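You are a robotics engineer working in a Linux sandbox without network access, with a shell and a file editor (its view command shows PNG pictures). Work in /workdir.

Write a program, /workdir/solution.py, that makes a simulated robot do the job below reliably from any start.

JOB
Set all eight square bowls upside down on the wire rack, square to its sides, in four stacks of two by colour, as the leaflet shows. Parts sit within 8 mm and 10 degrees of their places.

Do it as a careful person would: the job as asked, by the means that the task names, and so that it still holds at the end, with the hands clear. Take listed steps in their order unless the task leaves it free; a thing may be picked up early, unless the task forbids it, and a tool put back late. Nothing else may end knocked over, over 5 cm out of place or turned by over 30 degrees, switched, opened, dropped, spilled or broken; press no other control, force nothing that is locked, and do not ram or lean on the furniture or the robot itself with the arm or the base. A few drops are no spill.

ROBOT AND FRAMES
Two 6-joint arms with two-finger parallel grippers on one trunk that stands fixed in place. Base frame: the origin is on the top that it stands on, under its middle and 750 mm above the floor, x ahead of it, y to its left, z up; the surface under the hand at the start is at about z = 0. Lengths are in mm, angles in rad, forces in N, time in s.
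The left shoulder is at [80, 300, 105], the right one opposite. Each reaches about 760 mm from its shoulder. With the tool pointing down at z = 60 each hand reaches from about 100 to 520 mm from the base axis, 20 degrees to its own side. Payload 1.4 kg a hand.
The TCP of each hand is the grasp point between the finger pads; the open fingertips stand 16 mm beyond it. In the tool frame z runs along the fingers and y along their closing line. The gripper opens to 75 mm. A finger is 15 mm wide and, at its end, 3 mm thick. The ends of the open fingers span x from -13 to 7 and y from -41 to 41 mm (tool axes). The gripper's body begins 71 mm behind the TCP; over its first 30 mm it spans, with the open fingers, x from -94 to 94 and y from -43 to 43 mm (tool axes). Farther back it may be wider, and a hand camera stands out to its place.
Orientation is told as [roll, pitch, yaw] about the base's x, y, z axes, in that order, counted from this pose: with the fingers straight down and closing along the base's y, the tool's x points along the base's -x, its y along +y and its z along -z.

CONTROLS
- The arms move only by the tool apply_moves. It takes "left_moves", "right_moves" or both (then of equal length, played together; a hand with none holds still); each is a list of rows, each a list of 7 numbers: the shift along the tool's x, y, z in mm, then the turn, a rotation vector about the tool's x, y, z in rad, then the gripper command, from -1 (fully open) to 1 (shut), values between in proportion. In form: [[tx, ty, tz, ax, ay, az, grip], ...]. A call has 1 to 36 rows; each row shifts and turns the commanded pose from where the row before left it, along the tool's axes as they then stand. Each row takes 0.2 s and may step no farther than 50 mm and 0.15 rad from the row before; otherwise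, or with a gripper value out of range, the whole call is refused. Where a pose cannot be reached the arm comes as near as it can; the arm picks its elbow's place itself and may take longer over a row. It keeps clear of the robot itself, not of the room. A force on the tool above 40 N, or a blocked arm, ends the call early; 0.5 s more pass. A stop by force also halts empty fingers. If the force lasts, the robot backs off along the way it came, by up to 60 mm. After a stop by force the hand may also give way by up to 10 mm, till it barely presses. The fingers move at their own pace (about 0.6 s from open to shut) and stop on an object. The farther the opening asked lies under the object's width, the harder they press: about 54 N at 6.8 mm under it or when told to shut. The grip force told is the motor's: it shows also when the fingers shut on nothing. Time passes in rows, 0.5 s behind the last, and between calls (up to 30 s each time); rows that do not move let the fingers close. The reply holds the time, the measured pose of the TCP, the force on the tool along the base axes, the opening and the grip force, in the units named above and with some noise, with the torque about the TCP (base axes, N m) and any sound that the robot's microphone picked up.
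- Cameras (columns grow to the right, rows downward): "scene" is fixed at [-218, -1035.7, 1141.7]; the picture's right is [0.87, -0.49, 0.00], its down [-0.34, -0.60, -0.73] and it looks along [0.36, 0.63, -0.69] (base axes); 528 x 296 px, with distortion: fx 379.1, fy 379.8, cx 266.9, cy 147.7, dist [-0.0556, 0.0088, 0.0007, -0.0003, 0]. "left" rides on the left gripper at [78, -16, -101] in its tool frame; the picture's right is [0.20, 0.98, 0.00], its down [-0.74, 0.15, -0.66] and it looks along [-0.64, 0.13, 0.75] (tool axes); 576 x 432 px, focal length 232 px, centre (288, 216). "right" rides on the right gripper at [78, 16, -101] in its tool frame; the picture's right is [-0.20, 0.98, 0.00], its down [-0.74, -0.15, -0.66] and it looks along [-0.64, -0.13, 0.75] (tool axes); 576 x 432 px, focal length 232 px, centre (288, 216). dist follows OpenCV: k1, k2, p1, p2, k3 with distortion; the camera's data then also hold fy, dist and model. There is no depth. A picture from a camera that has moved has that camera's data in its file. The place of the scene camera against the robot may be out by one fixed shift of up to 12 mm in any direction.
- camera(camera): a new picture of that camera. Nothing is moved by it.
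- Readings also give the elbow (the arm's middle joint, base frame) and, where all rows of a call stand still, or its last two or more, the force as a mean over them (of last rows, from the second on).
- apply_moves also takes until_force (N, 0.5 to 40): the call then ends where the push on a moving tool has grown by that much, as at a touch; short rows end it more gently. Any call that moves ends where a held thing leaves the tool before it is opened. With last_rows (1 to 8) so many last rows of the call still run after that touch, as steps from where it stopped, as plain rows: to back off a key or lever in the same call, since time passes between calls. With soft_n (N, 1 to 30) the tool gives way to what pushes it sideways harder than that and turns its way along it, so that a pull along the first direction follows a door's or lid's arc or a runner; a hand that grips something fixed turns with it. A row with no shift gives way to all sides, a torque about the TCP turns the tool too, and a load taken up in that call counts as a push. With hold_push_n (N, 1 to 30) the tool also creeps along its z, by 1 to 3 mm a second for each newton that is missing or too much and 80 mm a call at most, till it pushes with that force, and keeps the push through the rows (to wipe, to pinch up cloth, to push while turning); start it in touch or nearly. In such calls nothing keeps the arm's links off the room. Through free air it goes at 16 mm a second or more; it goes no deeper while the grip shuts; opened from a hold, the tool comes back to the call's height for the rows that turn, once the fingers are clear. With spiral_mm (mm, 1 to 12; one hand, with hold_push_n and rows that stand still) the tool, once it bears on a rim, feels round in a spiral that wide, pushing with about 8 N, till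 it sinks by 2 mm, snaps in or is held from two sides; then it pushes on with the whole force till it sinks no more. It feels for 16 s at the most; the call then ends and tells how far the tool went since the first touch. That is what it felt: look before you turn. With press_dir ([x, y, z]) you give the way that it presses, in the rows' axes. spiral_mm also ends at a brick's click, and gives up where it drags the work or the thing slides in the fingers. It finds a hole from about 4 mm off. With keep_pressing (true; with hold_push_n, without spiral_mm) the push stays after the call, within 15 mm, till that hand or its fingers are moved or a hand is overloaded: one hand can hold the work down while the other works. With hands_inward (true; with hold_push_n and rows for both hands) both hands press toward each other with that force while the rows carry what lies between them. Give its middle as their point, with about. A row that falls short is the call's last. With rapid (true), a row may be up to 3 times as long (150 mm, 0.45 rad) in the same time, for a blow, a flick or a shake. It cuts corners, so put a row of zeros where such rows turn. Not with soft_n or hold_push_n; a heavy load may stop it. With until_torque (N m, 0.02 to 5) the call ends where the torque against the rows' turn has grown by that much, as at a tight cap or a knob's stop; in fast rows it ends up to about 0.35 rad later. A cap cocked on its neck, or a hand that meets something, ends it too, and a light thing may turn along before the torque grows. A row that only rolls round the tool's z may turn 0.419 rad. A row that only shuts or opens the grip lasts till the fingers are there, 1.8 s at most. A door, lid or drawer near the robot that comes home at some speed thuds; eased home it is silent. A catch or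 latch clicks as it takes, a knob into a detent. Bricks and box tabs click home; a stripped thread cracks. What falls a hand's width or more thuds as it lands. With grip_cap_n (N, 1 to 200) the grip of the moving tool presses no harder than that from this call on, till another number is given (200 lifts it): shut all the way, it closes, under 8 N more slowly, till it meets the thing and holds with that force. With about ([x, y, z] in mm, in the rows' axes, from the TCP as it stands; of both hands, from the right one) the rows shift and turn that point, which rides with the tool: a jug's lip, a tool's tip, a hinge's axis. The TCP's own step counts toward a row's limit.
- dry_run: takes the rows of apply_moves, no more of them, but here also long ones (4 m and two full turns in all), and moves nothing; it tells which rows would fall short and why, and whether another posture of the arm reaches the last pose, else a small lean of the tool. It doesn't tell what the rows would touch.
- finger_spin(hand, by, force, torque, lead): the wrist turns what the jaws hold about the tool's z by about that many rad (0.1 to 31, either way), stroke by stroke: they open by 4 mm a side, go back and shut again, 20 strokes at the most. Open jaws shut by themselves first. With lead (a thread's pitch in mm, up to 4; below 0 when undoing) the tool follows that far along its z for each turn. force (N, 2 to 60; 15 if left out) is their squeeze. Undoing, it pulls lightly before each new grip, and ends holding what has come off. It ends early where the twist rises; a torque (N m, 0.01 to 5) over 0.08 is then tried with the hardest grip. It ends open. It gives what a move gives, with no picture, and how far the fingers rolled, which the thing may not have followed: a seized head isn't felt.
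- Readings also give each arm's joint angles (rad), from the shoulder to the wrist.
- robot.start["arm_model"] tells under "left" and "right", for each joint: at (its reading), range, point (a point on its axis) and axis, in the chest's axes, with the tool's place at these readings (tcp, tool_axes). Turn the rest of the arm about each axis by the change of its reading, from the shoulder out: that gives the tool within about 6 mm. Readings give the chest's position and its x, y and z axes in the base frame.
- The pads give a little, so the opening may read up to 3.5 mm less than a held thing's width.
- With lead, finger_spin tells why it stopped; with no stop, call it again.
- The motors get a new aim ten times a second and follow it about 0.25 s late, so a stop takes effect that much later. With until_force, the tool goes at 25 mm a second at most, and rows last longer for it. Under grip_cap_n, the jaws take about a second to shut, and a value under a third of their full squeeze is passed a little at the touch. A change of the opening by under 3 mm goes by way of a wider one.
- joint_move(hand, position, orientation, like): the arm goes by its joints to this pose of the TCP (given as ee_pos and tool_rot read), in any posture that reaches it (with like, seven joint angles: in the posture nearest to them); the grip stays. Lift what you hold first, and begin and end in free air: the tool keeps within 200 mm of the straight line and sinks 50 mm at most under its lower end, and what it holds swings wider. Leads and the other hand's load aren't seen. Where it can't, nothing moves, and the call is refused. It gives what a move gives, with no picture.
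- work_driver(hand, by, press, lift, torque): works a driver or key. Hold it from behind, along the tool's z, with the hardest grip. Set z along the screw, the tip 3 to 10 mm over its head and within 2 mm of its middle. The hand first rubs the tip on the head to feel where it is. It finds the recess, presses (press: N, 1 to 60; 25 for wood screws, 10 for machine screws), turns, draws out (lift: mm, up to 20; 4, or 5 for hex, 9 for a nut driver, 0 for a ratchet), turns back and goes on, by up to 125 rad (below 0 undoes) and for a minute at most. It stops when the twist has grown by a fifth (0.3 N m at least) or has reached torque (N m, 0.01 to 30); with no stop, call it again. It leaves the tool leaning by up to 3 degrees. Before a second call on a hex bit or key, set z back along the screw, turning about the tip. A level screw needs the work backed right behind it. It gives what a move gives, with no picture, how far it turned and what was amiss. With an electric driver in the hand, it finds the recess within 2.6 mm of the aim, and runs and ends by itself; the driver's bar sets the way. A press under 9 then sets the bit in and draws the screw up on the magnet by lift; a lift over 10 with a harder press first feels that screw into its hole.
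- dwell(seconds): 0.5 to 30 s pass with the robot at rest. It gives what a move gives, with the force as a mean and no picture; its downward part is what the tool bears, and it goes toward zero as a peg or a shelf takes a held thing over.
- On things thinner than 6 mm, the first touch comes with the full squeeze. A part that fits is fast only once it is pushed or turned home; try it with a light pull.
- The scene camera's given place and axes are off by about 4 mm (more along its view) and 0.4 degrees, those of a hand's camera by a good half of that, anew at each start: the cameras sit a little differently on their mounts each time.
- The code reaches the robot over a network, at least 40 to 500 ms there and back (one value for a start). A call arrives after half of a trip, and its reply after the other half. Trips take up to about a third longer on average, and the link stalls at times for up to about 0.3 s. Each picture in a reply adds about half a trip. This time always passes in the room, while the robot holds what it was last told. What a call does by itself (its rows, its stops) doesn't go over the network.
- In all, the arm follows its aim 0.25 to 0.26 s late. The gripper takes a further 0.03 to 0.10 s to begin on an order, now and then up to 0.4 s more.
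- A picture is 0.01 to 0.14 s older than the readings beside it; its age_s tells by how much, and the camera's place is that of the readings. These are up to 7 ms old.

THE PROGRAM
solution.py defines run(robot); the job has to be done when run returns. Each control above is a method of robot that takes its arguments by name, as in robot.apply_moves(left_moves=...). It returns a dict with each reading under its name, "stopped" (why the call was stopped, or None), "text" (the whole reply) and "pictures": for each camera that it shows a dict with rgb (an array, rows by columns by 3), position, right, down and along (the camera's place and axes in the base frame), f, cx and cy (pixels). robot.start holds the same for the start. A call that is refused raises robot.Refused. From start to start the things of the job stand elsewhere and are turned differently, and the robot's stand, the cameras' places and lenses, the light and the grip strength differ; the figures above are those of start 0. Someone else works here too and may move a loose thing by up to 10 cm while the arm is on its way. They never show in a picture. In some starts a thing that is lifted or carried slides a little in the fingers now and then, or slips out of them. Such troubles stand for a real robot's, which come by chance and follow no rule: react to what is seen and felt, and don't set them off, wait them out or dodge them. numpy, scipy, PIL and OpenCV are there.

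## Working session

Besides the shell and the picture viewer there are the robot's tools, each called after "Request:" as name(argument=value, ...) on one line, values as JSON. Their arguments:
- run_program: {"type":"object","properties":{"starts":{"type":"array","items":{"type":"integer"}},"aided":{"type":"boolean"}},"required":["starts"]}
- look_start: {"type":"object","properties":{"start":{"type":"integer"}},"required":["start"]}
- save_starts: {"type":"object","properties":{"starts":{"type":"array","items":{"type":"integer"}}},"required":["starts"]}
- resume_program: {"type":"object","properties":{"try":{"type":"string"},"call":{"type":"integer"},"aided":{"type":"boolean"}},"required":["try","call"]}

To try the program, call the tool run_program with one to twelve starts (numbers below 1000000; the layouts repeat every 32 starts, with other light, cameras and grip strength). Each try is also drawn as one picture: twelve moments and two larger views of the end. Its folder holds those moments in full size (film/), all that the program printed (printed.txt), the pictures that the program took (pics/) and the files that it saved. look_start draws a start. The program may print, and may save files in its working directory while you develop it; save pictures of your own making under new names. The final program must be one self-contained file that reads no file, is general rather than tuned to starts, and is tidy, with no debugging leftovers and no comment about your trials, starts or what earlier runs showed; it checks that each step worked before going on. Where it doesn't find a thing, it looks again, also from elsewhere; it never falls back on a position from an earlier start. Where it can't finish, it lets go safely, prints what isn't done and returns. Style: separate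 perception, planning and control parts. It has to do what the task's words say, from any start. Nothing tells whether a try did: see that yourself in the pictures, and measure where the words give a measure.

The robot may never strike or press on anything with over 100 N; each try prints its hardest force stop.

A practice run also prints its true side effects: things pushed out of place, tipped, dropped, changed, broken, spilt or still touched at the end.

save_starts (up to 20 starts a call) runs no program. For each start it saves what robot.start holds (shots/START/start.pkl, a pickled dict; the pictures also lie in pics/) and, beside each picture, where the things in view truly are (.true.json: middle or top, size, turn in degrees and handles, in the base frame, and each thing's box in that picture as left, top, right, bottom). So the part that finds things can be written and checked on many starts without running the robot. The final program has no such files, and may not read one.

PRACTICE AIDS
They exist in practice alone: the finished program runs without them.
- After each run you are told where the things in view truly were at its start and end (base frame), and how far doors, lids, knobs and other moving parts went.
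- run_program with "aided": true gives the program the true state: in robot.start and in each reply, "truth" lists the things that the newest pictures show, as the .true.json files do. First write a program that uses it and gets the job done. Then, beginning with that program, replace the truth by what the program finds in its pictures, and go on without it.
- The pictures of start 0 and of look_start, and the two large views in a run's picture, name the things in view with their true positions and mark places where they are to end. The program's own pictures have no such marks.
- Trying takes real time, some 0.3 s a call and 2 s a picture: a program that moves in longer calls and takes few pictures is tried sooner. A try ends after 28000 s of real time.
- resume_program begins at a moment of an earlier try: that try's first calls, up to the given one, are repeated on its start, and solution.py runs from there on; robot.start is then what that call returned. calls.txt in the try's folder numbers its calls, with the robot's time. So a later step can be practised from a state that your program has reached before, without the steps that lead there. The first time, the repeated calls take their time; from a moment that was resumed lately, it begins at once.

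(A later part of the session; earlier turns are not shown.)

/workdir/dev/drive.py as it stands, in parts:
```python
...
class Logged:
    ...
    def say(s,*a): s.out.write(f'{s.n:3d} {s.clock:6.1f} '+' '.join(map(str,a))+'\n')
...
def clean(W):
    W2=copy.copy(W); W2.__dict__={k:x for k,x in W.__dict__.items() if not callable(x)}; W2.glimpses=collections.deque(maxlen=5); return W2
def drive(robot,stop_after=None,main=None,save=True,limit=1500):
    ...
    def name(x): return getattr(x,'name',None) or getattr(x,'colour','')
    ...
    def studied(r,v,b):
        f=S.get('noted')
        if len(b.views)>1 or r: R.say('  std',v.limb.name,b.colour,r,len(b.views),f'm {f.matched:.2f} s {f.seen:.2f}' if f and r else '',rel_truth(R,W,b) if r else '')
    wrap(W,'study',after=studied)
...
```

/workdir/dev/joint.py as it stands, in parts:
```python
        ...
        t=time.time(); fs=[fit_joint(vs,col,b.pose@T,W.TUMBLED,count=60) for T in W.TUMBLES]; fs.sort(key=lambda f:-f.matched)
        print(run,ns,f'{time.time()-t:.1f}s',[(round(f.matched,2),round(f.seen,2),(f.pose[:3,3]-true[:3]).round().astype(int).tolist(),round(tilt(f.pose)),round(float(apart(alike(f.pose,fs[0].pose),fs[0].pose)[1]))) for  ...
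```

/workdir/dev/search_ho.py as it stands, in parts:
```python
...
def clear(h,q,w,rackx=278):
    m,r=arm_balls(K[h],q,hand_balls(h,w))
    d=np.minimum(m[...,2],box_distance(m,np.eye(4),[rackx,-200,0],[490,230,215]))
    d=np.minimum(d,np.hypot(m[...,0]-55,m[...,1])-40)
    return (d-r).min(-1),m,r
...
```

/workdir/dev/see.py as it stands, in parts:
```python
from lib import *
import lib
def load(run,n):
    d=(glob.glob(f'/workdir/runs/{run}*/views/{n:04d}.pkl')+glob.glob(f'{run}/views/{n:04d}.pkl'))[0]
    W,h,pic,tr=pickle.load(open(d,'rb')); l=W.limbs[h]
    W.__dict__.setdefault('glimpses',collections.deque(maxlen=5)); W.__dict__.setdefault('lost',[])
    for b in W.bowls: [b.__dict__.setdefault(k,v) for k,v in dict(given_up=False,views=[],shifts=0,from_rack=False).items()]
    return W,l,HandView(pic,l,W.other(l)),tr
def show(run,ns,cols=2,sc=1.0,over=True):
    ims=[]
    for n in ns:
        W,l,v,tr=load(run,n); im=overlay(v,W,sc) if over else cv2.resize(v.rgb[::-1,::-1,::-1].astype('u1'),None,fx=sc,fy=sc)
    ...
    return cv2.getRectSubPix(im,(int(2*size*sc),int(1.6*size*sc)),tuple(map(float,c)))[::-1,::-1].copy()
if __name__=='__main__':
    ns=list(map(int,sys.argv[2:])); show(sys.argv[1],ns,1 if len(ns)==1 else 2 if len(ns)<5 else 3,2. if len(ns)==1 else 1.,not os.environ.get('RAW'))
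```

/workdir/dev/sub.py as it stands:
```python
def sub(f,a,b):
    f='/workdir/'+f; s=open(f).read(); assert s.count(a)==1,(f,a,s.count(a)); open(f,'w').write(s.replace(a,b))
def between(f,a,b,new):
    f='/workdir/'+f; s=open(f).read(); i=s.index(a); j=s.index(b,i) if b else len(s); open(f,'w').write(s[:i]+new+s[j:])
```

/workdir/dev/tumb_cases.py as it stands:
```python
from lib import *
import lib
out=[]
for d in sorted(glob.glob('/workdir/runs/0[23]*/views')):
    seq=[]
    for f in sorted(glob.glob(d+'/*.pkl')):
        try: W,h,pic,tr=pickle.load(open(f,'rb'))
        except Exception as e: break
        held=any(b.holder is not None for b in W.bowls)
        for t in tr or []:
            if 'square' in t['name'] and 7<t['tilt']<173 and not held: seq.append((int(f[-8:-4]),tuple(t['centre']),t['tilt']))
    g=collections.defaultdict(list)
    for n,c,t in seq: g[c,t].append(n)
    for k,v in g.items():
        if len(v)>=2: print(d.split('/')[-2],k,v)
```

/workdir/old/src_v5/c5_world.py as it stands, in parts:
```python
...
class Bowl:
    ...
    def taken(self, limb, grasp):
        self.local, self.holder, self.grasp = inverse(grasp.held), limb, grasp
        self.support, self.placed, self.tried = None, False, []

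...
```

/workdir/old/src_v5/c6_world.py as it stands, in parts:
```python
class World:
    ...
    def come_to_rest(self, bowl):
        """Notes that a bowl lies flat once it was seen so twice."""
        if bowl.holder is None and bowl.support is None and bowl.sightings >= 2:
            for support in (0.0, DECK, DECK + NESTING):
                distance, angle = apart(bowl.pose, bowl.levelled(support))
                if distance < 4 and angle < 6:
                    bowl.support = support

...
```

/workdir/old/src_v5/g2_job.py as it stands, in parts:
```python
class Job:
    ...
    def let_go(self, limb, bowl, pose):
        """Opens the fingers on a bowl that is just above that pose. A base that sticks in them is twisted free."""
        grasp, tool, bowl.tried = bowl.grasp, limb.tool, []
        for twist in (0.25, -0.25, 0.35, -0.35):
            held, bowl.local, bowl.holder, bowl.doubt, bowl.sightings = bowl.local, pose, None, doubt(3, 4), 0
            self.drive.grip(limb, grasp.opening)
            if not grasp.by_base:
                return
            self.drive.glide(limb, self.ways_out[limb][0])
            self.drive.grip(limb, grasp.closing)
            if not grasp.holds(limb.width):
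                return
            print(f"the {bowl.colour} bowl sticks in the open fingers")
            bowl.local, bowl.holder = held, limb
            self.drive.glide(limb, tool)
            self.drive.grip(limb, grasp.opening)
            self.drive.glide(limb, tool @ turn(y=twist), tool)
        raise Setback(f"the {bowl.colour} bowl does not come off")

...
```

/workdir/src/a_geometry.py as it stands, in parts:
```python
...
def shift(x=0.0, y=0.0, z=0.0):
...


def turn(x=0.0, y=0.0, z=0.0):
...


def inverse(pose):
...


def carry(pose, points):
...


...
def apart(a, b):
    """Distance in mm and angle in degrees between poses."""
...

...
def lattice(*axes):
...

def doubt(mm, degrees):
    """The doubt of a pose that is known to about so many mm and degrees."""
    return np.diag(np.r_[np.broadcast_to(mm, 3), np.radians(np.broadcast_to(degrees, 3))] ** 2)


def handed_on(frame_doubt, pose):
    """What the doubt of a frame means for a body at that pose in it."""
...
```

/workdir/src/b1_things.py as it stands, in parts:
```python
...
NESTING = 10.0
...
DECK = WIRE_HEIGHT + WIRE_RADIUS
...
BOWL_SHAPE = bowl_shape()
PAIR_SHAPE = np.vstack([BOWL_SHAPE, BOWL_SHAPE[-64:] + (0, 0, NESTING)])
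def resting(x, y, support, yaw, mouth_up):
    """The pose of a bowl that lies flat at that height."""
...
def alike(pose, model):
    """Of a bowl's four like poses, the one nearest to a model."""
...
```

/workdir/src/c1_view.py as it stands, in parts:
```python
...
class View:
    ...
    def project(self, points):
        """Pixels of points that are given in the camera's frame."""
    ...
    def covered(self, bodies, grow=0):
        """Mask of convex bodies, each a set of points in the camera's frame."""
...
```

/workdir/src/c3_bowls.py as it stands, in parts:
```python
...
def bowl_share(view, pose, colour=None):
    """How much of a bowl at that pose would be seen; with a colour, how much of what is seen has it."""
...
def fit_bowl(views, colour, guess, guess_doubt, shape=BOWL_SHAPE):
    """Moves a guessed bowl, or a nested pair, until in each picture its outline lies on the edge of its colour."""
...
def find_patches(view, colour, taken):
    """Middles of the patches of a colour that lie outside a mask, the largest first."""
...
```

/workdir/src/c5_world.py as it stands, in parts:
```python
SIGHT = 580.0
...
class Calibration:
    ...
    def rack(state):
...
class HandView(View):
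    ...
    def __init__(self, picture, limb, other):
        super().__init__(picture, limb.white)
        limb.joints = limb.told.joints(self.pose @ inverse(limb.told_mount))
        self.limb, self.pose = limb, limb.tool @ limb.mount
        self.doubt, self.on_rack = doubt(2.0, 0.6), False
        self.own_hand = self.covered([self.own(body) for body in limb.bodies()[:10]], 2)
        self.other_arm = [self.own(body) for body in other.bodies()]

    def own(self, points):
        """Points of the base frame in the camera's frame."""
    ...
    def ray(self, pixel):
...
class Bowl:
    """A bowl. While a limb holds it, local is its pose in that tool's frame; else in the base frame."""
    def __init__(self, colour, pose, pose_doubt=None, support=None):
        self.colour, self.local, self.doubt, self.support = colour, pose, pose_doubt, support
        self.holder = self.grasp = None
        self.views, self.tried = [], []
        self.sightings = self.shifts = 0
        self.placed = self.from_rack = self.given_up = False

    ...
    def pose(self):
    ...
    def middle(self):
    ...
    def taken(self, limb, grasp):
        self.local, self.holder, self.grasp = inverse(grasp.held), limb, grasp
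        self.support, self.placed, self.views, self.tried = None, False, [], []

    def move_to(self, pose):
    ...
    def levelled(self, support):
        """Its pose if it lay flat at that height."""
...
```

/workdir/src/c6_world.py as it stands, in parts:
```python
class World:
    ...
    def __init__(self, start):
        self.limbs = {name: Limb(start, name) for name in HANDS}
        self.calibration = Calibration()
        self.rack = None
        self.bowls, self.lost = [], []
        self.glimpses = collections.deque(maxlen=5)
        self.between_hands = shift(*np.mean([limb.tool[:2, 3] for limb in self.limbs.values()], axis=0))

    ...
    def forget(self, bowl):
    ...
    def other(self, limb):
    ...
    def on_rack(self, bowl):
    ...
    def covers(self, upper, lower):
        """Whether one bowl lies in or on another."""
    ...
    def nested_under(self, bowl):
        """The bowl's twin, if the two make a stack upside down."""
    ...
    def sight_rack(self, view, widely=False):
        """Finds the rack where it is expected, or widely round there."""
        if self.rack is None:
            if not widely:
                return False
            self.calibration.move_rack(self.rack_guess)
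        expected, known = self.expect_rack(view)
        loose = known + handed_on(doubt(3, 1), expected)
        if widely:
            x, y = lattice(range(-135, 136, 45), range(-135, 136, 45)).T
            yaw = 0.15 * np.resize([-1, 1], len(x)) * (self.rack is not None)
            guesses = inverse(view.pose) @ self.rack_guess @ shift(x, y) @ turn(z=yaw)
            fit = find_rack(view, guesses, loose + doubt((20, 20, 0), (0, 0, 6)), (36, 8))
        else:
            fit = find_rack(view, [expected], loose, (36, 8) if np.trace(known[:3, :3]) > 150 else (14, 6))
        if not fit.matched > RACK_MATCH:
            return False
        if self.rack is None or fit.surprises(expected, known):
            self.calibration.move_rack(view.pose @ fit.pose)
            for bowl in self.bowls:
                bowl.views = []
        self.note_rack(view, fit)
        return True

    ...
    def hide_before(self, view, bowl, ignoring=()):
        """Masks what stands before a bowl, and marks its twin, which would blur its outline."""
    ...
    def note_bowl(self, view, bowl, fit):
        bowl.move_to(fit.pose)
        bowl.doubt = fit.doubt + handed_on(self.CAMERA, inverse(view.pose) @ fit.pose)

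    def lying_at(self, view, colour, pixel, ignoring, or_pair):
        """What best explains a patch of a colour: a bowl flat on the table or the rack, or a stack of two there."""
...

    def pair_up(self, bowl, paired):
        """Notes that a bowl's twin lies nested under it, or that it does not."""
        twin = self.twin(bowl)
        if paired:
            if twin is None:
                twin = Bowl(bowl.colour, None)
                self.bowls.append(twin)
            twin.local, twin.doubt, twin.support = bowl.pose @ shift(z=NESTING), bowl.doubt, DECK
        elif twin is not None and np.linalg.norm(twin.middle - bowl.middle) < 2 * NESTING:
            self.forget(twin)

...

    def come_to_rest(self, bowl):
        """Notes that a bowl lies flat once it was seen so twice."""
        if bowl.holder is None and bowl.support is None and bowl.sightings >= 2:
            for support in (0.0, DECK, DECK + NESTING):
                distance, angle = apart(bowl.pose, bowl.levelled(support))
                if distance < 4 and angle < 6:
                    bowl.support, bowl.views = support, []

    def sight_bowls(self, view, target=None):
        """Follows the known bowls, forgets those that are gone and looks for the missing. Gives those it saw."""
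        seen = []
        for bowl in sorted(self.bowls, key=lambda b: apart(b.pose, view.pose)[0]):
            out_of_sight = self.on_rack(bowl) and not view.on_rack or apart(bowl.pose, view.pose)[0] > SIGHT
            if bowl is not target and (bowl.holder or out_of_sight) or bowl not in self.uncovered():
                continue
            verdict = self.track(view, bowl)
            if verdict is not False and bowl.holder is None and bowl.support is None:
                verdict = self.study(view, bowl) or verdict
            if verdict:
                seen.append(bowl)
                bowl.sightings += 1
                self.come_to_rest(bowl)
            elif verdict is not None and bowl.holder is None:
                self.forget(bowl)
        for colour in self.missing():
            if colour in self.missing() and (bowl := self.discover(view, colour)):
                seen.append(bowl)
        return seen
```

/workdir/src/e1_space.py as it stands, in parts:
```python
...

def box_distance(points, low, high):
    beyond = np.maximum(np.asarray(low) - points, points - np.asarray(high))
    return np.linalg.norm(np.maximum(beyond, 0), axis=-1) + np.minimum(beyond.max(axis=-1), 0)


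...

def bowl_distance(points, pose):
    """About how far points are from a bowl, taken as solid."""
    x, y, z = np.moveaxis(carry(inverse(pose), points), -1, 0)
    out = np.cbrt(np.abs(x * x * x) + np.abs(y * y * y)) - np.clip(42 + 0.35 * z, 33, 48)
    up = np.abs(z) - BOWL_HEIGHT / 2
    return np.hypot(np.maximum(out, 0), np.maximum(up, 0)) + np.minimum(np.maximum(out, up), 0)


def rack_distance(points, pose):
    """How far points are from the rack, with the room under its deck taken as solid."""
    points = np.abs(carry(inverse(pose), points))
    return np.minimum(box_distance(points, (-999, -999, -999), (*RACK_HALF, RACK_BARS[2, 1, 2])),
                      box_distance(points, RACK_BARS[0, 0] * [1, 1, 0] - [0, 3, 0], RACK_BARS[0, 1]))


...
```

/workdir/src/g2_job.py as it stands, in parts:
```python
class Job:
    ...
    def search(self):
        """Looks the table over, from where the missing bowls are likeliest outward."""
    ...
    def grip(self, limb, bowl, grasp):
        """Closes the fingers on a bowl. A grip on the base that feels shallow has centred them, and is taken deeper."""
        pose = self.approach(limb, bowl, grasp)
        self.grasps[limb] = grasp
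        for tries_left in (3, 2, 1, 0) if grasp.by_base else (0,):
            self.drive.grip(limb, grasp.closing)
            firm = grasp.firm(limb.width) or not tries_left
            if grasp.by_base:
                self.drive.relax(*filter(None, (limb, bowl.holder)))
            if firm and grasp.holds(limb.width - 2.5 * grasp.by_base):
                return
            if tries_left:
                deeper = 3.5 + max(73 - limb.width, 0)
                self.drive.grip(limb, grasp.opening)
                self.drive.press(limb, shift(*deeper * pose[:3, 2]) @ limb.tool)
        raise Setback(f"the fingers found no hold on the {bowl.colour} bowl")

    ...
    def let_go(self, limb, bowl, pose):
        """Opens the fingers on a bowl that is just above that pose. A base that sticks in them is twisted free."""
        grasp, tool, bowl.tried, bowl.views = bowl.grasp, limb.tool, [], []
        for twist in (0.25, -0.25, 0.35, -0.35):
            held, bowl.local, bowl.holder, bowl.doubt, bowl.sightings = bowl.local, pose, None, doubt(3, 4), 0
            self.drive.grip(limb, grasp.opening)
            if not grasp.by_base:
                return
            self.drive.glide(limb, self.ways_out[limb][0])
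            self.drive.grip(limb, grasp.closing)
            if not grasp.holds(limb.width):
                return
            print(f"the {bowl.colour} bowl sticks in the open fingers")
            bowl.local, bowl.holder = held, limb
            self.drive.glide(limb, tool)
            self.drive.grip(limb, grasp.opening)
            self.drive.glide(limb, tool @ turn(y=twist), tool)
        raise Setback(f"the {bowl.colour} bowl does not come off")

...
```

```bash
cd /workdir/dev; python tumb_cases.py 2>&1 | awk '{ $0=substr($0,1,150); print }' | grep -v "037_start16 ((1[34]" | head -30
cat > replay.py <<'E'
"""feeds saved pictures to the present perception: replay.py RUN colour first last"""
from see import *
import lib
def true_bowls(tr):
    rk=[t for t in tr if 'rack' in t['name']]
    if not rk: return None
    R=shift(*rk[0]['centre'][:2])@turn(z=np.radians(rk[0]['yaw']+90))
    return [(carry(inverse(R),t['centre']),t['tilt']) for t in tr if 'square' in t['name']]
def replay(run,colour,ns,quiet=False):
    state=None; out=[]; known=[]
    for n in ns:
        W,l,v,tr=load(run,n); known=true_bowls(tr) or known
        if state:
            for b in state[0]: b.local=W.rack@inverse(state[2])@b.local if b.middle[2]>DECK else b.local
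            W.bowls,W.glimpses=state[:2]
        t=time.time(); ok=W.sight_rack(v); seen=W.sight_bowls(v); state=W.bowls,W.glimpses,W.rack; s=''
        for b in W.bowls:
            if (b.colour==colour or colour=='all') and W.on_rack(b):
                p=inverse(W.rack)@b.pose; c,tt=min(known,key=lambda k:np.linalg.norm(k[0]-p[:3,3]))
                s+=f" | {'*' if b in seen else ' '}{p[:3,3].round().astype(int)} err {np.linalg.norm(p[:3,3]-c):.1f} tilt {np.degrees(np.arccos(np.clip(p[2,2],-1,1))):.0f}/{tt} {'flat' if b.support else ''}"
        print(run[:3],n,l.name[0],int(ok),f'{time.time()-t:.1f}s',s)
def between_(run,a,b): return [n for n in sorted(int(f[-8:-4]) for f in glob.glob(f'/workdir/runs/{run}/views/*.pkl')) if a<=n<=b]
if __name__=='__main__':
    run,colour=sys.argv[1:3]; ns=list(map(int,sys.argv[3:]))
    replay(run,colour,between_(run,*ns) if len(ns)==2 else ns)
E
python replay.py 037_start17 green 473 475 477 489 491 500 502
```

```text
021_start3 ((289.0, 49.0, 269.0), 111) [145, 147]
035_start13 ((319.0, -53.0, 191.0), 149) [392, 394, 399, 401]
035_start8 ((430.0, 26.0, 185.0), 171) [320, 322, 327, 332, 335, 337, 341, 343]
035_start9 ((336.0, -81.0, 197.0), 160) [436, 439, 443, 446]
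037_start15 ((396.0, -6.0, 212.0), 14) [418, 420, 422, 424, 426, 428, 431, 433]
037_start17 ((428.0, -90.0, 191.0), 165) [316, 318, 320, 322, 324, 326, 330, 332]
037_start17 ((313.0, -94.0, 192.0), 154) [473, 475, 477, 481]
037_start17 ((312.0, -92.0, 192.0), 154) [489, 491, 495]
037_start17 ((318.0, -93.0, 191.0), 156) [497, 500, 502, 505, 508, 511, 514, 516, 519, 522, 525, 528, 531, 533, 535, 538, 540, 543, 546, 549, 551, 554
037_start17 ((314.0, -117.0, 189.0), 156) [609, 611, 614, 616, 619, 622, 624, 627, 629, 631, 634, 637, 640, 643, 646, 648, 651, 653]
037 473 r 1 0.6s  |  [-49 -59 173] err 2.7 tilt 180/180 flat
037 475 l 1 1.4s  |  [-49 -59 173] err 2.7 tilt 180/180 flat | *[-71 -63 188] err 8.2 tilt 142/154 
037 477 r 1 0.6s  | *[-59 -44 173] err 18.4 tilt 180/180 flat | *[-47 -60 172] err 2.3 tilt 180/180 flat
037 489 l 1 0.6s  | *[-59 -60 172] err 12.2 tilt 180/180 flat | *[-42 -60 172] err 5.9 tilt 180/180 flat
037 491 r 1 0.7s  | *[-58 -55 172] err 10.8 tilt 180/180 flat |  [-42 -60 172] err 5.9 tilt 180/180 flat
037 500 l 1 0.4s  |  [-58 -55 172] err 11.0 tilt 180/180 flat |  [-42 -60 172] err 5.4 tilt 180/180 flat
037 502 r 1 0.8s  | *[-54 -45 173] err 14.5 tilt 180/180 flat
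```

```bash
cd /workdir/dev; cat > pile.py <<'E'
from replay import *
CASES=[('035_start13','green',[392,394]),('035_start8','pink',[320,322]),('035_start8','pink',[320,322,335,337]),('035_start9','green',[436,439]),
 ('037_start17','blue',[316,318]),('037_start17','blue',[316,318,320,322]),('037_start17','green',[473,475]),('037_start17','green',[473,475,477]),('037_start17','green',[489,491]),('037_start17','green',[473,475,489,491]),
 ('037_start17','green',[500,502]),('037_start17','green',[609,611])]
def masks(W,views,pose,colour,partner):
    b=Bowl(colour,pose); keep=W.bowls; W.bowls=[x for x in keep if x.colour!=colour and x.holder is None]+([Bowl(colour,partner)] if partner is not None else [])
    for v in views: W.hide_before(v,b)
    W.bowls=keep
for run,colour,ns in CASES:
    views=[]
    for n in ns:
        W,l,v,tr=load(run,n); W.sight_rack(v); views.append(v); known=true_bowls(tr)
        if n==ns[0]: W0=W
    low=W.rack@resting(*STACKS[colour],DECK,0,False)
    tb=sorted([k for k in known if k[0][2]>DECK and np.linalg.norm(k[0][:2]-STACKS[colour])<60],key=lambda k:k[0][2])
    t=time.time(); masks(W,views,low,colour,None)
    single=fit_bowl(views,colour,low,W.LYING+W.SHIFTED); pair=fit_bowl(views,colour,shift(z=10)@low,W.LYING+W.SHIFTED,PAIR_SHAPE)
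    masks(W,views,shift(z=20)@low,colour,low)
    fits=[fit_bowl(views,colour,g,W.TUMBLED) for g in shift(*low[:3,3]+(0,0,20))@W.TUMBLES]
    fits=sorted(fits,key=lambda f:-f.matched*f.seen**.5); res=[]; done=[]
    for f in fits:
        if any(apart(f.pose,alike(d,f.pose))[0]<3 and apart(f.pose,alike(d,f.pose))[1]<8 for d in done): continue
        done.append(f.pose); g=f; lo=low
        for _ in range(2):
            masks(W,views,lo,colour,g.pose); b=fit_bowl(views,colour,low,W.LYING+doubt((6,6,0),(0,0,6))); lo=b.pose
            masks(W,views,g.pose,colour,lo); g=fit_bowl(views,colour,g.pose,W.TUMBLED)
        p=inverse(W.rack)@g.pose
        res.append((np.average([g.matched,b.matched],weights=[g.seen,b.seen]),f.matched,g.seen,b.seen,np.linalg.norm(p[:3,3]-tb[-1][0]),np.degrees(np.arccos(p[2,2])),np.linalg.norm(carry(inverse(W.rack),lo[:3,3])-tb[0][0])))
        if len(res)>5: break
    print(run,ns,f'true tilt {tb[-1][1]} lower off {np.linalg.norm(tb[0][0][:2]-STACKS[colour]):.0f} single {single.matched:.2f} pair {pair.matched:.2f} {time.time()-t:.1f}s')
    for r in sorted(res,reverse=True)[:3]: print('     joint %.2f first %.2f seen %.2f %.2f err %.1f tilt %.0f lower err %.1f'%r)
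E
python pile.py
```

```text
035_start13 [392, 394] true tilt 149 lower off 1 single 0.50 pair 0.36 1.1s
     joint 0.90 first 0.71 seen 0.57 0.48 err 1.6 tilt 148 lower err 0.2
     joint 0.89 first 0.90 seen 0.57 0.50 err 1.6 tilt 148 lower err 0.3
     joint 0.89 first 0.73 seen 0.57 0.50 err 1.6 tilt 147 lower err 0.3
035_start8 [320, 322] true tilt 171 lower off 4 single 0.37 pair 0.73 1.0s
     joint 0.87 first 0.83 seen 0.60 0.27 err 2.7 tilt 171 lower err 0.6
     joint 0.87 first 0.78 seen 0.60 0.28 err 2.7 tilt 171 lower err 0.5
     joint 0.84 first 0.85 seen 0.60 0.30 err 2.7 tilt 171 lower err 0.4
035_start8 [320, 322, 335, 337] true tilt 171 lower off 4 single 0.41 pair 0.69 2.1s
     joint 0.86 first 0.74 seen 0.62 0.27 err 1.7 tilt 172 lower err 0.9
     joint 0.86 first 0.72 seen 0.62 0.27 err 1.7 tilt 172 lower err 0.9
     joint 0.86 first 0.85 seen 0.62 0.28 err 1.6 tilt 172 lower err 0.9
035_start9 [436, 439] true tilt 160 lower off 1 single 0.43 pair 0.43 1.1s
     joint 0.72 first 0.56 seen 0.55 0.43 err 12.8 tilt 156 lower err 1.4
     joint 0.71 first 0.58 seen 0.56 0.43 err 4.4 tilt 162 lower err 1.4
     joint 0.71 first 0.74 seen 0.48 0.52 err 26.8 tilt 91 lower err 1.3
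037_start17 [316, 318] true tilt 165 lower off 5 single 0.33 pair 0.58 1.1s
     joint 0.86 first 0.82 seen 0.63 0.26 err 22.5 tilt 85 lower err 1.1
     joint 0.86 first 0.86 seen 0.64 0.26 err 20.8 tilt 98 lower err 1.1
     joint 0.84 first 0.87 seen 0.59 0.29 err 14.9 tilt 143 lower err 1.3
037_start17 [316, 318, 320, 322] true tilt 165 lower off 5 single 0.34 pair 0.48 2.1s
     joint 0.84 first 0.73 seen 0.60 0.23 err 1.5 tilt 165 lower err 1.0
     joint 0.84 first 0.84 seen 0.60 0.24 err 1.4 tilt 164 lower err 1.0
     joint 0.79 first 0.77 seen 0.53 0.29 err 22.0 tilt 85 lower err 0.8
037_start17 [473, 475] true tilt 154 lower off 3 single 0.43 pair 0.40 1.1s
     joint 0.92 first 0.91 seen 0.75 0.37 err 1.5 tilt 158 lower err 1.0
     joint 0.92 first 0.91 seen 0.75 0.37 err 1.6 tilt 158 lower err 1.0
     joint 0.92 first 0.93 seen 0.75 0.38 err 1.6 tilt 158 lower err 1.0
037_start17 [473, 475, 477] true tilt 154 lower off 3 single 0.44 pair 0.43 1.5s
     joint 0.90 first 0.82 seen 0.78 0.44 err 2.7 tilt 157 lower err 1.3
     joint 0.89 first 0.81 seen 0.78 0.42 err 2.2 tilt 157 lower err 1.5
     joint 0.89 first 0.79 seen 0.78 0.44 err 2.7 tilt 157 lower err 1.2
037_start17 [489, 491] true tilt 154 lower off 1 single 0.44 pair 0.49 1.1s
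     joint 0.90 first 0.87 seen 0.61 0.33 err 4.1 tilt 154 lower err 0.7
     joint 0.90 first 0.89 seen 0.65 0.30 err 32.5 tilt 30 lower err 0.7
     joint 0.89 first 0.87 seen 0.65 0.33 err 33.8 tilt 29 lower err 0.7
037_start17 [473, 475, 489, 491] true tilt 154 lower off 1 single 0.40 pair 0.45 2.0s
     joint 0.83 first 0.84 seen 0.68 0.35 err 2.1 tilt 156 lower err 1.0
     joint 0.83 first 0.79 seen 0.68 0.34 err 7.0 tilt 141 lower err 1.0
     joint 0.82 first 0.79 seen 0.67 0.34 err 6.9 tilt 141 lower err 1.0
037_start17 [500, 502] true tilt 156 lower off 2 single 0.48 pair 0.53 1.0s
     joint 0.87 first 0.85 seen 0.52 0.38 err 0.8 tilt 153 lower err 0.9
     joint 0.85 first 0.81 seen 0.53 0.38 err 0.8 tilt 153 lower err 0.9
     joint 0.83 first 0.82 seen 0.53 0.39 err 34.6 tilt 24 lower err 0.9
037_start17 [609, 611] true tilt 156 lower off 30 single 0.51 pair 0.57 1.0s
     joint 0.57 first 0.75 seen 0.42 0.51 err 11.2 tilt 146 lower err 24.8
     joint 0.54 first 0.70 seen 0.41 0.51 err 14.9 tilt 170 lower err 24.7
     joint 0.53 first 0.76 seen 0.40 0.51 err 14.4 tilt 171 lower err 24.8
```

```bash
cd /workdir; cp -r src old/src_v6; cd dev; python - <<'E'
from sub import *
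import re
# shape helpers move to the things section
s=open('/workdir/src/e1_space.py').read()
def cut(name):
    global s
    m=re.search(r'def %s\(.*?\n\n\n'%name,s,re.S); s=s.replace(m.group(0),''); return m.group(0)
box,bowl,rack=cut('box_distance'),cut('bowl_distance'),cut('rack_distance')
open('/workdir/src/e1_space.py','w').write(s)
sub('src/a_geometry.py','def doubt(mm',box+'def doubt(mm')
open('/workdir/src/b1_things.py','a').write('\n\n'+bowl+rack.rstrip('\n')+'\n')
sub('src/c5_world.py','''        self.doubt, self.on_rack = doubt(2.0, 0.6), False
''','''        self.doubt, self.on_rack, self.strays = doubt(2.0, 0.6), False, {}
''')
sub('src/c5_world.py','''        self.views, self.tried = [], []
        self.sightings = self.shifts = 0
''','''        self.tried = []
        self.matched = self.sightings = self.shifts = 0
''')
sub('src/c5_world.py','self.support, self.placed, self.views, self.tried = None, False, [], []','self.support, self.placed, self.tried = None, False, []')
f='src/c6_world.py'
sub(f,'        self.glimpses = collections.deque(maxlen=5)\n','        self.views = collections.deque(maxlen=6)\n')
sub(f,'''            for bowl in self.bowls:
                bowl.views = []
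''','''            self.views.clear()
''')
sub(f,'''        bowl.move_to(fit.pose)
''','''        bowl.move_to(fit.pose)
        bowl.matched = fit.matched
''')
between(f,'    def pair_up(','    def come_to_rest(','''    def put_under(self, bowl, pose):
        """Notes that a bowl's twin lies flat on the rack at that pose."""
        twin = self.twin(bowl)
        if twin is None:
            twin = Bowl(bowl.colour, None)
            self.bowls.append(twin)
        twin.local, twin.doubt, twin.support = pose, bowl.doubt, DECK

    def pair_up(self, bowl, paired):
        """Notes that a bowl's twin lies nested under it, or that it does not."""
        twin = self.twin(bowl)
        if paired:
            self.put_under(bowl, bowl.pose @ shift(z=NESTING))
        elif twin is not None and np.linalg.norm(twin.middle - bowl.middle) < 2 * NESTING:
            self.forget(twin)

    def possible(self, pose, twin):
        """Whether a bowl could lie so without being inside the table, the rack or a twin that is upside down."""
        shape = carry(pose, BOWL_SHAPE[::4])
        gaps = rack_distance(shape, self.rack) if pose[2, 3] > DECK else shape[:, 2] + 5
        if twin is not None and not twin.mouth_up and twin.holder is None:
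            gaps = np.minimum(gaps, bowl_distance(shape, twin.pose))
        return gaps.min() > -7

    def track(self, view, bowl):
        """Fits a known bowl anew. Tells whether that worked, or None if the picture does not tell."""
        inner, twin, bowl.matched = self.nested_under(bowl), self.twin(bowl), 0
        self.hide_before(view, bowl, [inner])
        if bowl_share(view, bowl.pose) < 0.5:
            return None
        bare = bowl_share(view, bowl.pose, "any") < 0.6
        known = bowl.doubt if bowl.support is None else self.LYING
        if bowl.holder is not None:
            known = handed_on(self.SLIDE, bowl.local)
        shape, paired = (BOWL_SHAPE, None) if inner is None else (PAIR_SHAPE, True)
        fit = self.fit(view, bowl, known + self.NUDGED, [inner], shape)
        if fit.matched < 0.85:
            fit = max(fit, self.fit(view, bowl, known + self.SHIFTED, [inner], shape), key=lambda f: f.matched)
        if fit.matched < 0.85 and bowl.holder is None and not bowl.askew:
            rival, support = self.lying_at(view, bowl.colour, view.project(view.own(fit.pose[:3, 3])), [bowl, inner],
                                           twin is inner)
            if rival.matched > max(fit.matched + 0.1, 0.8) and self.possible(rival.pose, None if inner else twin):
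                fit, bowl.support, paired = rival, support, support > DECK
        if fit.seen < 0.3 or fit.matched < 0.7:
            return False if bare else None
        self.note_bowl(view, bowl, fit)
        if paired is not None and bowl.support is not None:
            self.pair_up(bowl, paired)
        if paired and not inner:
            bowl.support, bowl.sightings = None, 0
        return True

    def showing(self, bowl):
        """The latest pictures that show much of a bowl, from not too near."""
        views = []
        for view in reversed(self.views):
            self.hide_before(view, bowl)
            if 200 < apart(view.pose, bowl.pose)[0] < SIGHT and bowl_share(view, bowl.pose) > 0.5 \\
                    and (view.on_rack or not self.on_rack(bowl)):
                views.append(view)
        return views[:4]

    def fits_from(self, views, bowl, guesses, pose_doubt, twin=None, shape=BOWL_SHAPE):
        """Fits of a bowl, with that twin beside it, to several pictures at once, the best first."""
        for view in views:
            self.hide_before(view, bowl, [other for other in self.bowls if other.colour == bowl.colour])
            view.hidden |= ALIKE * view.covered([view.own(twin.body)] if twin else [], 2)
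        fits = [fit_bowl(views, bowl.colour, guess, pose_doubt, shape) for guess in guesses]
        fits = [fit for fit in fits if all(bowl_share(view, fit.pose, bowl.colour) > 0.75 for view in views)]
        return sorted(fits, key=lambda fit: -fit.matched * np.sqrt(fit.seen))

    def tumbles(self, views, bowl, twin):
        """The possible fits of a bowl that may lie in any way."""
        fits = self.fits_from(views, bowl, shift(*bowl.middle) @ self.TUMBLES, self.TUMBLED, twin)
        return [fit for fit in fits if fit.seen > 0.35 and self.possible(fit.pose, twin)]

    def leaning(self, views, colour, flat):
        """Pairs of fits for a bowl that leans on a flat twin. The first one's match is that of their joint outline."""
        upper, lower = Bowl(colour, shift(z=2 * NESTING) @ flat), Bowl(colour, flat)
        starts = shift(*lattice((-12, 12), (-12, 12)).T) @ flat
        for first in self.tumbles(views, upper, lower)[:4] + self.tumbles(views, upper, None)[:4]:
            fit, guesses = first, [flat, *starts]
            for _ in range(2):
                upper.local = fit.pose
                below = (self.fits_from(views, lower, guesses, self.LYING + self.SHIFTED, upper) or [None])[0]
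                if below is not None:
                    lower.local, guesses = below.pose, [below.pose]
                    fit = (self.fits_from(views, upper, [fit.pose], self.TUMBLED, lower) or [fit])[0]
            if below is not None and fit.seen > 0.35 and self.possible(fit.pose, lower):
                fit.matched = np.average([fit.matched, below.matched], weights=[fit.seen, below.seen])
                yield fit, below

    def study(self, view, bowl):
        """Fits a bowl that may lie in any way to this picture and the last ones at once; tells whether that worked."""
        views, inner, twin = self.showing(bowl), self.nested_under(bowl), self.twin(bowl)
        if len(views) < 2 or view not in views:
            return False
        beside, below = None if inner else twin, None
        fits = self.fits_from(views, bowl, [bowl.pose], self.TUMBLED, beside, PAIR_SHAPE if inner else BOWL_SHAPE)
        settled = fits and fits[0].seen > 0.35 and bowl.doubt is not None and not bowl.askew
        fit = fits[0] if settled else NO_FIT
        if fit.matched < 0.85:
            on_twin = twin and twin.support == DECK and np.linalg.norm(twin.middle - bowl.middle) < 70
            rivals = [(rival, None) for rival in self.tumbles(views, bowl, beside) if inner or not on_twin]
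            if on_twin or twin is None and self.on_rack(bowl):
                rivals += self.leaning(views, bowl.colour, (twin or bowl).levelled(DECK))
            rival = max(rivals, key=lambda pair: pair[0].matched, default=(NO_FIT, None))
            if rival[0].matched > fit.matched + 0.07:
                (fit, below), bowl.support = rival, None
        if fit.matched < 0.75:
            return False
        self.note_bowl(view, bowl, fit)
        if below is not None:
            self.put_under(bowl, below.pose)
        return True

    def crossing(self, view, ray, other_view, other_ray):
        """The point where the rays of two pictures cross, if a bowl could lie there."""
        eyes, rays = np.array([view.pose[:3, 3], other_view.pose[:3, 3]]), np.array([ray, other_ray])
        distances = np.linalg.lstsq(np.c_[ray, -other_ray], eyes[1] - eyes[0], rcond=None)[0]
        points = eyes + distances[:, None] * rays
        if ray @ other_ray > 0.97 or np.linalg.norm(points[0] - points[1]) > 35 \\
                or not 80 < distances.min() <= distances.max() < SIGHT or not 0 < points[0, 2] < DECK + 130:
            return None
        return points.mean(axis=0)

    def discover(self, view, colour):
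        """Looks for a bowl in the patches of a colour which no known bowl explains, and gives it."""
        twin = next((bowl for bowl in self.bowls if bowl.colour == colour), None)
        pixels = find_patches(view, colour, view.covered([view.own(twin.body)] if twin else [], 2))
        for pixel in pixels:
            fit, support = self.lying_at(view, colour, pixel, [], twin is None)
            if fit.seen > 0.55 and fit.matched > 0.8 and self.possible(fit.pose, twin) \\
                    and not (twin and apart(fit.pose, twin.pose)[0] < 0.7 * NESTING):
                bowl = Bowl(colour, None, support=support if support <= DECK else None)
                self.bowls.append(bowl)
                self.note_bowl(view, bowl, fit)
                if support > DECK:
                    self.pair_up(bowl, True)
                return bowl
        view.strays[colour] = [ray for ray in map(view.ray, pixels) if ray[2] < -0.25][:2]
        points = [self.crossing(view, ray, old, old_ray) for ray in view.strays[colour]
                  for old in reversed(self.views) if old is not view for old_ray in old.strays.get(colour, [])]
        for point in [point for point in points if point is not None][:3]:
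            self.bowls.append(Bowl(colour, shift(*point)))
            bowl = self.bowls[-1]
            if self.study(view, bowl):
                return bowl
            self.bowls.remove(bowl)
        return None

''')
sub(f,'                    bowl.support, bowl.views = support, []','                    bowl.support = support')
sub(f,'''        seen = []
        for bowl in sorted(self.bowls, key''','''        seen = []
        if not any(bowl.holder for bowl in self.bowls):
            self.views.append(view)
        for bowl in sorted(self.bowls, key''')
sub(f,'''            if verdict is not False and bowl.holder is None and bowl.support is None:
''','''            if verdict is not False and (bowl.support is None or self.on_rack(bowl) and bowl.matched < 0.8):
''')
f='src/g2_job.py'
sub(f,"grasp, tool, bowl.tried, bowl.views = bowl.grasp, limb.tool, [], []","grasp, tool, bowl.tried = bowl.grasp, limb.tool, []")
sub(f,"        self.grasps[limb] = grasp\n","        self.grasps[limb] = grasp\n        self.world.views.clear()\n")
sub('dev/drive.py',"W2.glimpses=collections.deque(maxlen=5)","W2.views=collections.deque(maxlen=6)")
sub('dev/drive.py',"if len(b.views)>1 or r: R.say('  std',v.limb.name,b.colour,r,len(b.views),","if r or len(W.showing(b))>1 and v in W.showing(b): R.say('  std',v.limb.name,b.colour,r,len(W.showing(b)),")
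sub('dev/see.py',"W.__dict__.setdefault('glimpses',collections.deque(maxlen=5))","W.views=collections.deque(maxlen=6)")
sub('dev/see.py',"views=[],shifts=0","matched=1,shifts=0")
sub('dev/replay.py',"W.bowls,W.glimpses=state[:2]","W.bowls,W.views=state[:2]")
sub('dev/replay.py',"state=W.bowls,W.glimpses,W.rack","state=W.bowls,W.views,W.rack")
E
cat > chaos.py <<'E'
from replay import *
for a in (('037_start17','green',[473,475,477,489,491,500,502]),('037_start17','blue',[316,318,320,322,324]),('035_start13','green',[392,394,399,401]),('035_start8','pink',[320,322,327,332,335,337]),('035_start9','green',[436,439,443,446]),('037_start15','pink',[418,420,422,424]),('037_start17','green',[609,611,614,616,619]),('037_start16','blue',[329,331,333,335])):
    if len(sys.argv)<2 or a[0] in sys.argv: replay(*a); print()
E
python chaos.py
```

```text
037 473 r 1 0.6s  |  [-49 -59 173] err 2.7 tilt 180/180 flat
037 475 l 1 3.9s  | *[-69 -56 193] err 1.5 tilt 158/154  |  [-46 -58 171] err 1.3 tilt 179/180 flat
037 477 r 1 4.8s  | *[-68 -58 192] err 2.7 tilt 157/154  |  [-46 -59 170] err 1.6 tilt 179/180 flat
037 489 l 1 6.2s  | *[-69 -58 192] err 4.7 tilt 156/154  |  [-46 -58 170] err 2.2 tilt 179/180 flat
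037 491 r 1 5.8s  | *[-69 -59 191] err 5.1 tilt 153/154  |  [-46 -57 171] err 1.6 tilt 179/180 flat
037 500 l 1 5.2s  | *[-68 -59 191] err 5.0 tilt 158/156  |  [-45 -57 170] err 1.8 tilt 179/180 flat
037 502 r 1 5.5s  | *[-65 -61 194] err 6.6 tilt 157/156  |  [-45 -57 170] err 1.8 tilt 179/180 flat

037 316 r 1 0.5s  |  [ 47 -61 171] err 2.0 tilt 180/180 flat
037 318 l 1 3.4s  | *[ 39 -53 191] err 6.6 tilt 155/165  |  [ 47 -62 171] err 2.7 tilt 180/180 flat
037 320 r 1 4.7s  | *[ 45 -52 191] err 0.7 tilt 164/165  |  [ 49 -60 171] err 0.1 tilt 180/180 flat
037 322 l 1 6.0s  | *[ 46 -53 190] err 1.5 tilt 165/165  |  [ 50 -60 170] err 1.7 tilt 180/180 flat
037 324 r 1 6.1s  | *[ 46 -52 191] err 1.4 tilt 166/165  |  [ 50 -60 170] err 1.3 tilt 179/180 flat

035 392 r 1 1.1s  |  [-49 -57 171] err 1.0 tilt 180/180 flat
035 394 l 1 3.4s  | *[-64 -15 189] err 1.6 tilt 145/149  |  [-49 -56 171] err 0.5 tilt 179/180 flat
035 399 l 1 4.3s  | *[-64 -14 191] err 0.6 tilt 146/149  |  [-49 -56 170] err 0.6 tilt 179/180 flat
035 401 l 1 6.2s  | *[-64 -15 192] err 0.9 tilt 147/149  |  [-49 -56 170] err 0.8 tilt 179/180 flat

035 320 l 1 0.5s  | *[ 41  67 187] err 8.0 tilt 175/171  |  [ 50  63 169] err 6.1 tilt 179/180 flat
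035 322 r 1 3.4s  | *[ 49  68 184] err 4.6 tilt 172/171  |  [ 50  63 169] err 6.1 tilt 179/180 flat
035 327 l 1 0.4s  | *[ 45  65 185] err 3.2 tilt 173/171  |  [ 50  63 169] err 6.1 tilt 179/180 flat
035 332 l 1 0.3s  | *[ 45  64 184] err 3.7 tilt 173/171  |  [ 50  63 169] err 6.1 tilt 179/180 flat
035 335 l 1 0.5s  | *[ 48  66 185] err 1.8 tilt 175/171 flat |  [ 50  63 169] err 6.1 tilt 179/180 flat
035 337 r 1 6.1s  | *[ 49  65 185] err 1.7 tilt 172/171  |  [ 43  64 171] err 1.2 tilt 180/180 flat

035 436 r 1 0.7s  |  [-46 -56 172] err 2.0 tilt 180/180  |  [-46 -56 182] err 2.0 tilt 180/180 flat
035 439 l 1 2.0s  |  [-46 -56 172] err 2.0 tilt 180/180  |  [-46 -56 182] err 2.0 tilt 180/180 flat
035 443 l 1 0.8s  |  [-46 -56 172] err 2.0 tilt 180/180  |  [-46 -56 182] err 2.0 tilt 180/180 flat
035 446 l 1 0.3s  |  [-46 -56 172] err 2.0 tilt 180/180  |  [-46 -56 182] err 2.0 tilt 180/180 flat

037 418 l 0 0.8s  |  [ 50  63 170] err 1.6 tilt 179/180 flat
037 420 r 1 0.7s  |  [ 50  63 170] err 1.6 tilt 179/180 flat
037 422 l 1 3.4s  | *[ 43  24 213] err 1.0 tilt 15/14  |  [ 49  65 170] err 2.1 tilt 180/180 flat
037 424 r 1 4.6s  | *[ 43  24 213] err 0.8 tilt 15/14  |  [ 50  66 169] err 3.0 tilt 179/180 flat

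037 609 l 1 1.2s 
037 611 r 1 5.3s 
037 614 r 1 17.5s 
037 616 r 1 5.7s  | *[-59 -87 171] err 9.7 tilt 0/180 flat
037 619 l 1 0.5s  |  [-59 -87 171] err 9.7 tilt 0/180 flat

037 329 r 1 0.6s  | *[ 48 -74 172] err 2.3 tilt 180/180 flat | *[ 15   7 171] err 1.7 tilt 1/0 flat
037 331 l 1 0.5s  | *[ 50 -73 172] err 1.6 tilt 180/180 flat | *[ 14   8 171] err 1.2 tilt 1/0 flat
037 333 r 1 0.3s  | *[ 50 -73 169] err 1.7 tilt 179/180 flat | *[ 13   8 173] err 1.6 tilt 1/0 flat
037 335 l 1 0.4s  | *[ 50 -72 172] err 1.9 tilt 180/180 flat | *[ 14   8 173] err 1.8 tilt 1/0 flat
```

```bash
cd /workdir/dev; python - <<'E'
from sub import *
f='src/c6_world.py'
sub(f,'''    def leaning(self, views, colour, flat):
        """Pairs of fits for a bowl that leans on a flat twin. The first one's match is that of their joint outline."""
        upper, lower = Bowl(colour, shift(z=2 * NESTING) @ flat), Bowl(colour, flat)
        starts = shift(*lattice((-12, 12), (-12, 12)).T) @ flat
''','''    def leaning(self, views, near):
        """Fits of two bowls of which one leans on the other. The upper one's match is that of their joint outline."""
        flat = near.levelled(DECK) @ (UPSIDE_DOWN if near.mouth_up else np.eye(4))
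        upper, lower = Bowl(near.colour, shift(z=2 * NESTING) @ flat), Bowl(near.colour, flat)
        starts = shift(*lattice((-12, 12), (-12, 12)).T) @ flat @ turn(z=np.array([-0.5, 0.2, -0.2, 0.5]))
''')
sub(f,"on_twin = twin and twin.support == DECK and np.linalg.norm(twin.middle - bowl.middle) < 70","on_twin = twin and self.on_rack(twin) and self.covers(bowl, twin) and not (twin.askew or twin.mouth_up)")
sub(f,"rivals += self.leaning(views, bowl.colour, (twin or bowl).levelled(DECK))","rivals += self.leaning(views, twin or bowl)")
E
python chaos.py 035_start9; python replay.py 037_start17 green 609 611 614 616 619 622
cat > insp.py <<'E'
"""regression over all inspections of some runs"""
from replay import *
import re
tot=0; errs=[]; t0=time.time()
for d in sys.argv[1:]:
  for path in sorted(glob.glob(f'/workdir/runs/{d}*/trace.txt')):
    run=path.split('/')[-2]; marks=[(int(l.split()[0]),l.split()[3]) for l in open(path) if ' == ' in l]
    for (a,k),(b,_) in zip(marks,marks[1:]+[(9999,0)]):
        ns=between_(run,a+1,b)
        if k!='inspect' or not ns: continue
        state=None; known=[]
        for n in ns:
            W,l,v,tr=load(run,n); known=max(true_bowls(tr) or [],known,key=len)
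            if state:
                for x in state[0]: x.local=W.rack@inverse(state[2])@x.local if x.middle[2]>DECK else x.local
                W.bowls,W.views=state[:2]
            if W.sight_rack(v): W.sight_bowls(v)
            state=W.bowls,W.views,W.rack
        tot+=1; true=[k for k in known if k[0][2]>DECK]; got=[x for x in W.bowls if W.on_rack(x)]; s=''
        for x in got:
            p=inverse(W.rack)@x.pose
            if not true: continue
            c,tt=min(true,key=lambda k:np.linalg.norm(k[0]-p[:3,3])); e=np.linalg.norm(p[:3,3]-c); t=np.degrees(np.arccos(np.clip(p[2,2],-1,1))); errs.append(e)
            if e>4.2 or abs(t-tt)>5: s+=f' {x.colour} {p[:3,3].round().astype(int)} err {e:.1f} tilt {t:.0f}/{tt} {x.support}'
        if s or len(true)!=len(got): print(run,ns,len(got),len(true),s,flush=True)
print(tot,'inspections; err mean',np.mean(errs).round(2),f'{time.time()-t0:.0f}s')
E
(python insp.py 035_start1 035_start3 > /tmp/i1.txt 2>&1 & python insp.py 035_start6 035_start8 035_start9 037 > /tmp/i2.txt 2>&1; wait); cat /tmp/i1.txt /tmp/i2.txt | cut -c1-170
```

```text
035 436 r 1 0.7s  |  [-46 -56 172] err 2.0 tilt 180/180  |  [-46 -56 182] err 2.0 tilt 180/180 flat
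035 439 l 1 3.2s  |  [-46 -56 172] err 2.0 tilt 180/180  |  [-46 -56 182] err 2.0 tilt 180/180 flat
035 443 l 1 0.8s  |  [-46 -56 172] err 2.0 tilt 180/180  |  [-46 -56 182] err 2.0 tilt 180/180 flat
035 446 l 1 0.3s  |  [-46 -56 172] err 2.0 tilt 180/180  |  [-46 -56 182] err 2.0 tilt 180/180 flat

037 609 l 1 1.2s 
037 611 r 1 5.0s 
037 614 r 1 6.9s  | *[-66 -81 191] err 3.1 tilt 156/156  |  [-49 -85 171] err 1.0 tilt 179/180 flat
037 616 r 1 4.9s  | *[-66 -81 191] err 3.1 tilt 156/156  |  [-49 -85 171] err 1.2 tilt 179/180 flat
037 619 l 1 0.5s  | *[-66 -76 190] err 3.8 tilt 157/156  |  [-49 -85 171] err 1.2 tilt 179/180 flat
037 622 r 1 0.3s  |  [-66 -76 190] err 3.8 tilt 157/156  |  [-49 -85 171] err 1.2 tilt 179/180 flat
035_start13 [416, 418] 6 0 
035_start13 [431, 433] 6 0 
035_start13 [442, 444] 6 0 
035_start13 [453, 455] 6 0 
035_start3 [435, 437, 439] 6 6  yellow [-50  61 175] err 4.3 tilt 180/180 149.4
035_start3 [490, 492] 7 7  yellow [-50  61 175] err 4.4 tilt 180/180 149.4
45 inspections; err mean 1.42 118s
035_start8 [320, 322] 6 6  pink [ 49  68 184] err 4.6 tilt 172/171 None pink [ 50  63 169] err 6.1 tilt 179/180 149.4
035_start8 [362, 364, 366] 5 0 
035_start8 [389, 391] 5 0 
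035_start8 [625, 627] 7 7  yellow [-52  63 185] err 4.9 tilt 179/180 None
035_start9 [417, 419] 8 8  yellow [-50  61 174] err 4.4 tilt 180/180 149.4
035_start9 [465, 467] 7 0 
035_start9 [484, 487] 7 0 
035_start9 [505, 507] 6 0 
035_start9 [529, 531] 5 0 
035_start9 [552, 554] 5 0 
035_start9 [636, 638] 8 8  yellow [-51  64 181] err 2.0 tilt 173/180 None
037_start15 [418, 420, 422, 424, 426, 428] 6 6  blue [ 52 -52 179] err 6.3 tilt 177/180 159.4 blue [ 50 -52 171] err 6.2 tilt 180/180 149.4
037_start17 [114, 116] 2 2  pink [ 92  30 175] err 4.3 tilt 179/177 149.4
037_start17 [489, 491] 7 7  green [-66 -51 190] err 6.2 tilt 164/154 149.4 green [-42 -60 172] err 5.9 tilt 180/180 149.4
037_start17 [500, 502] 7 7  green [-42 -60 172] err 5.4 tilt 180/180 149.4
037_start17 [609, 611] 5 7 
82 inspections; err mean 1.82 200s
```

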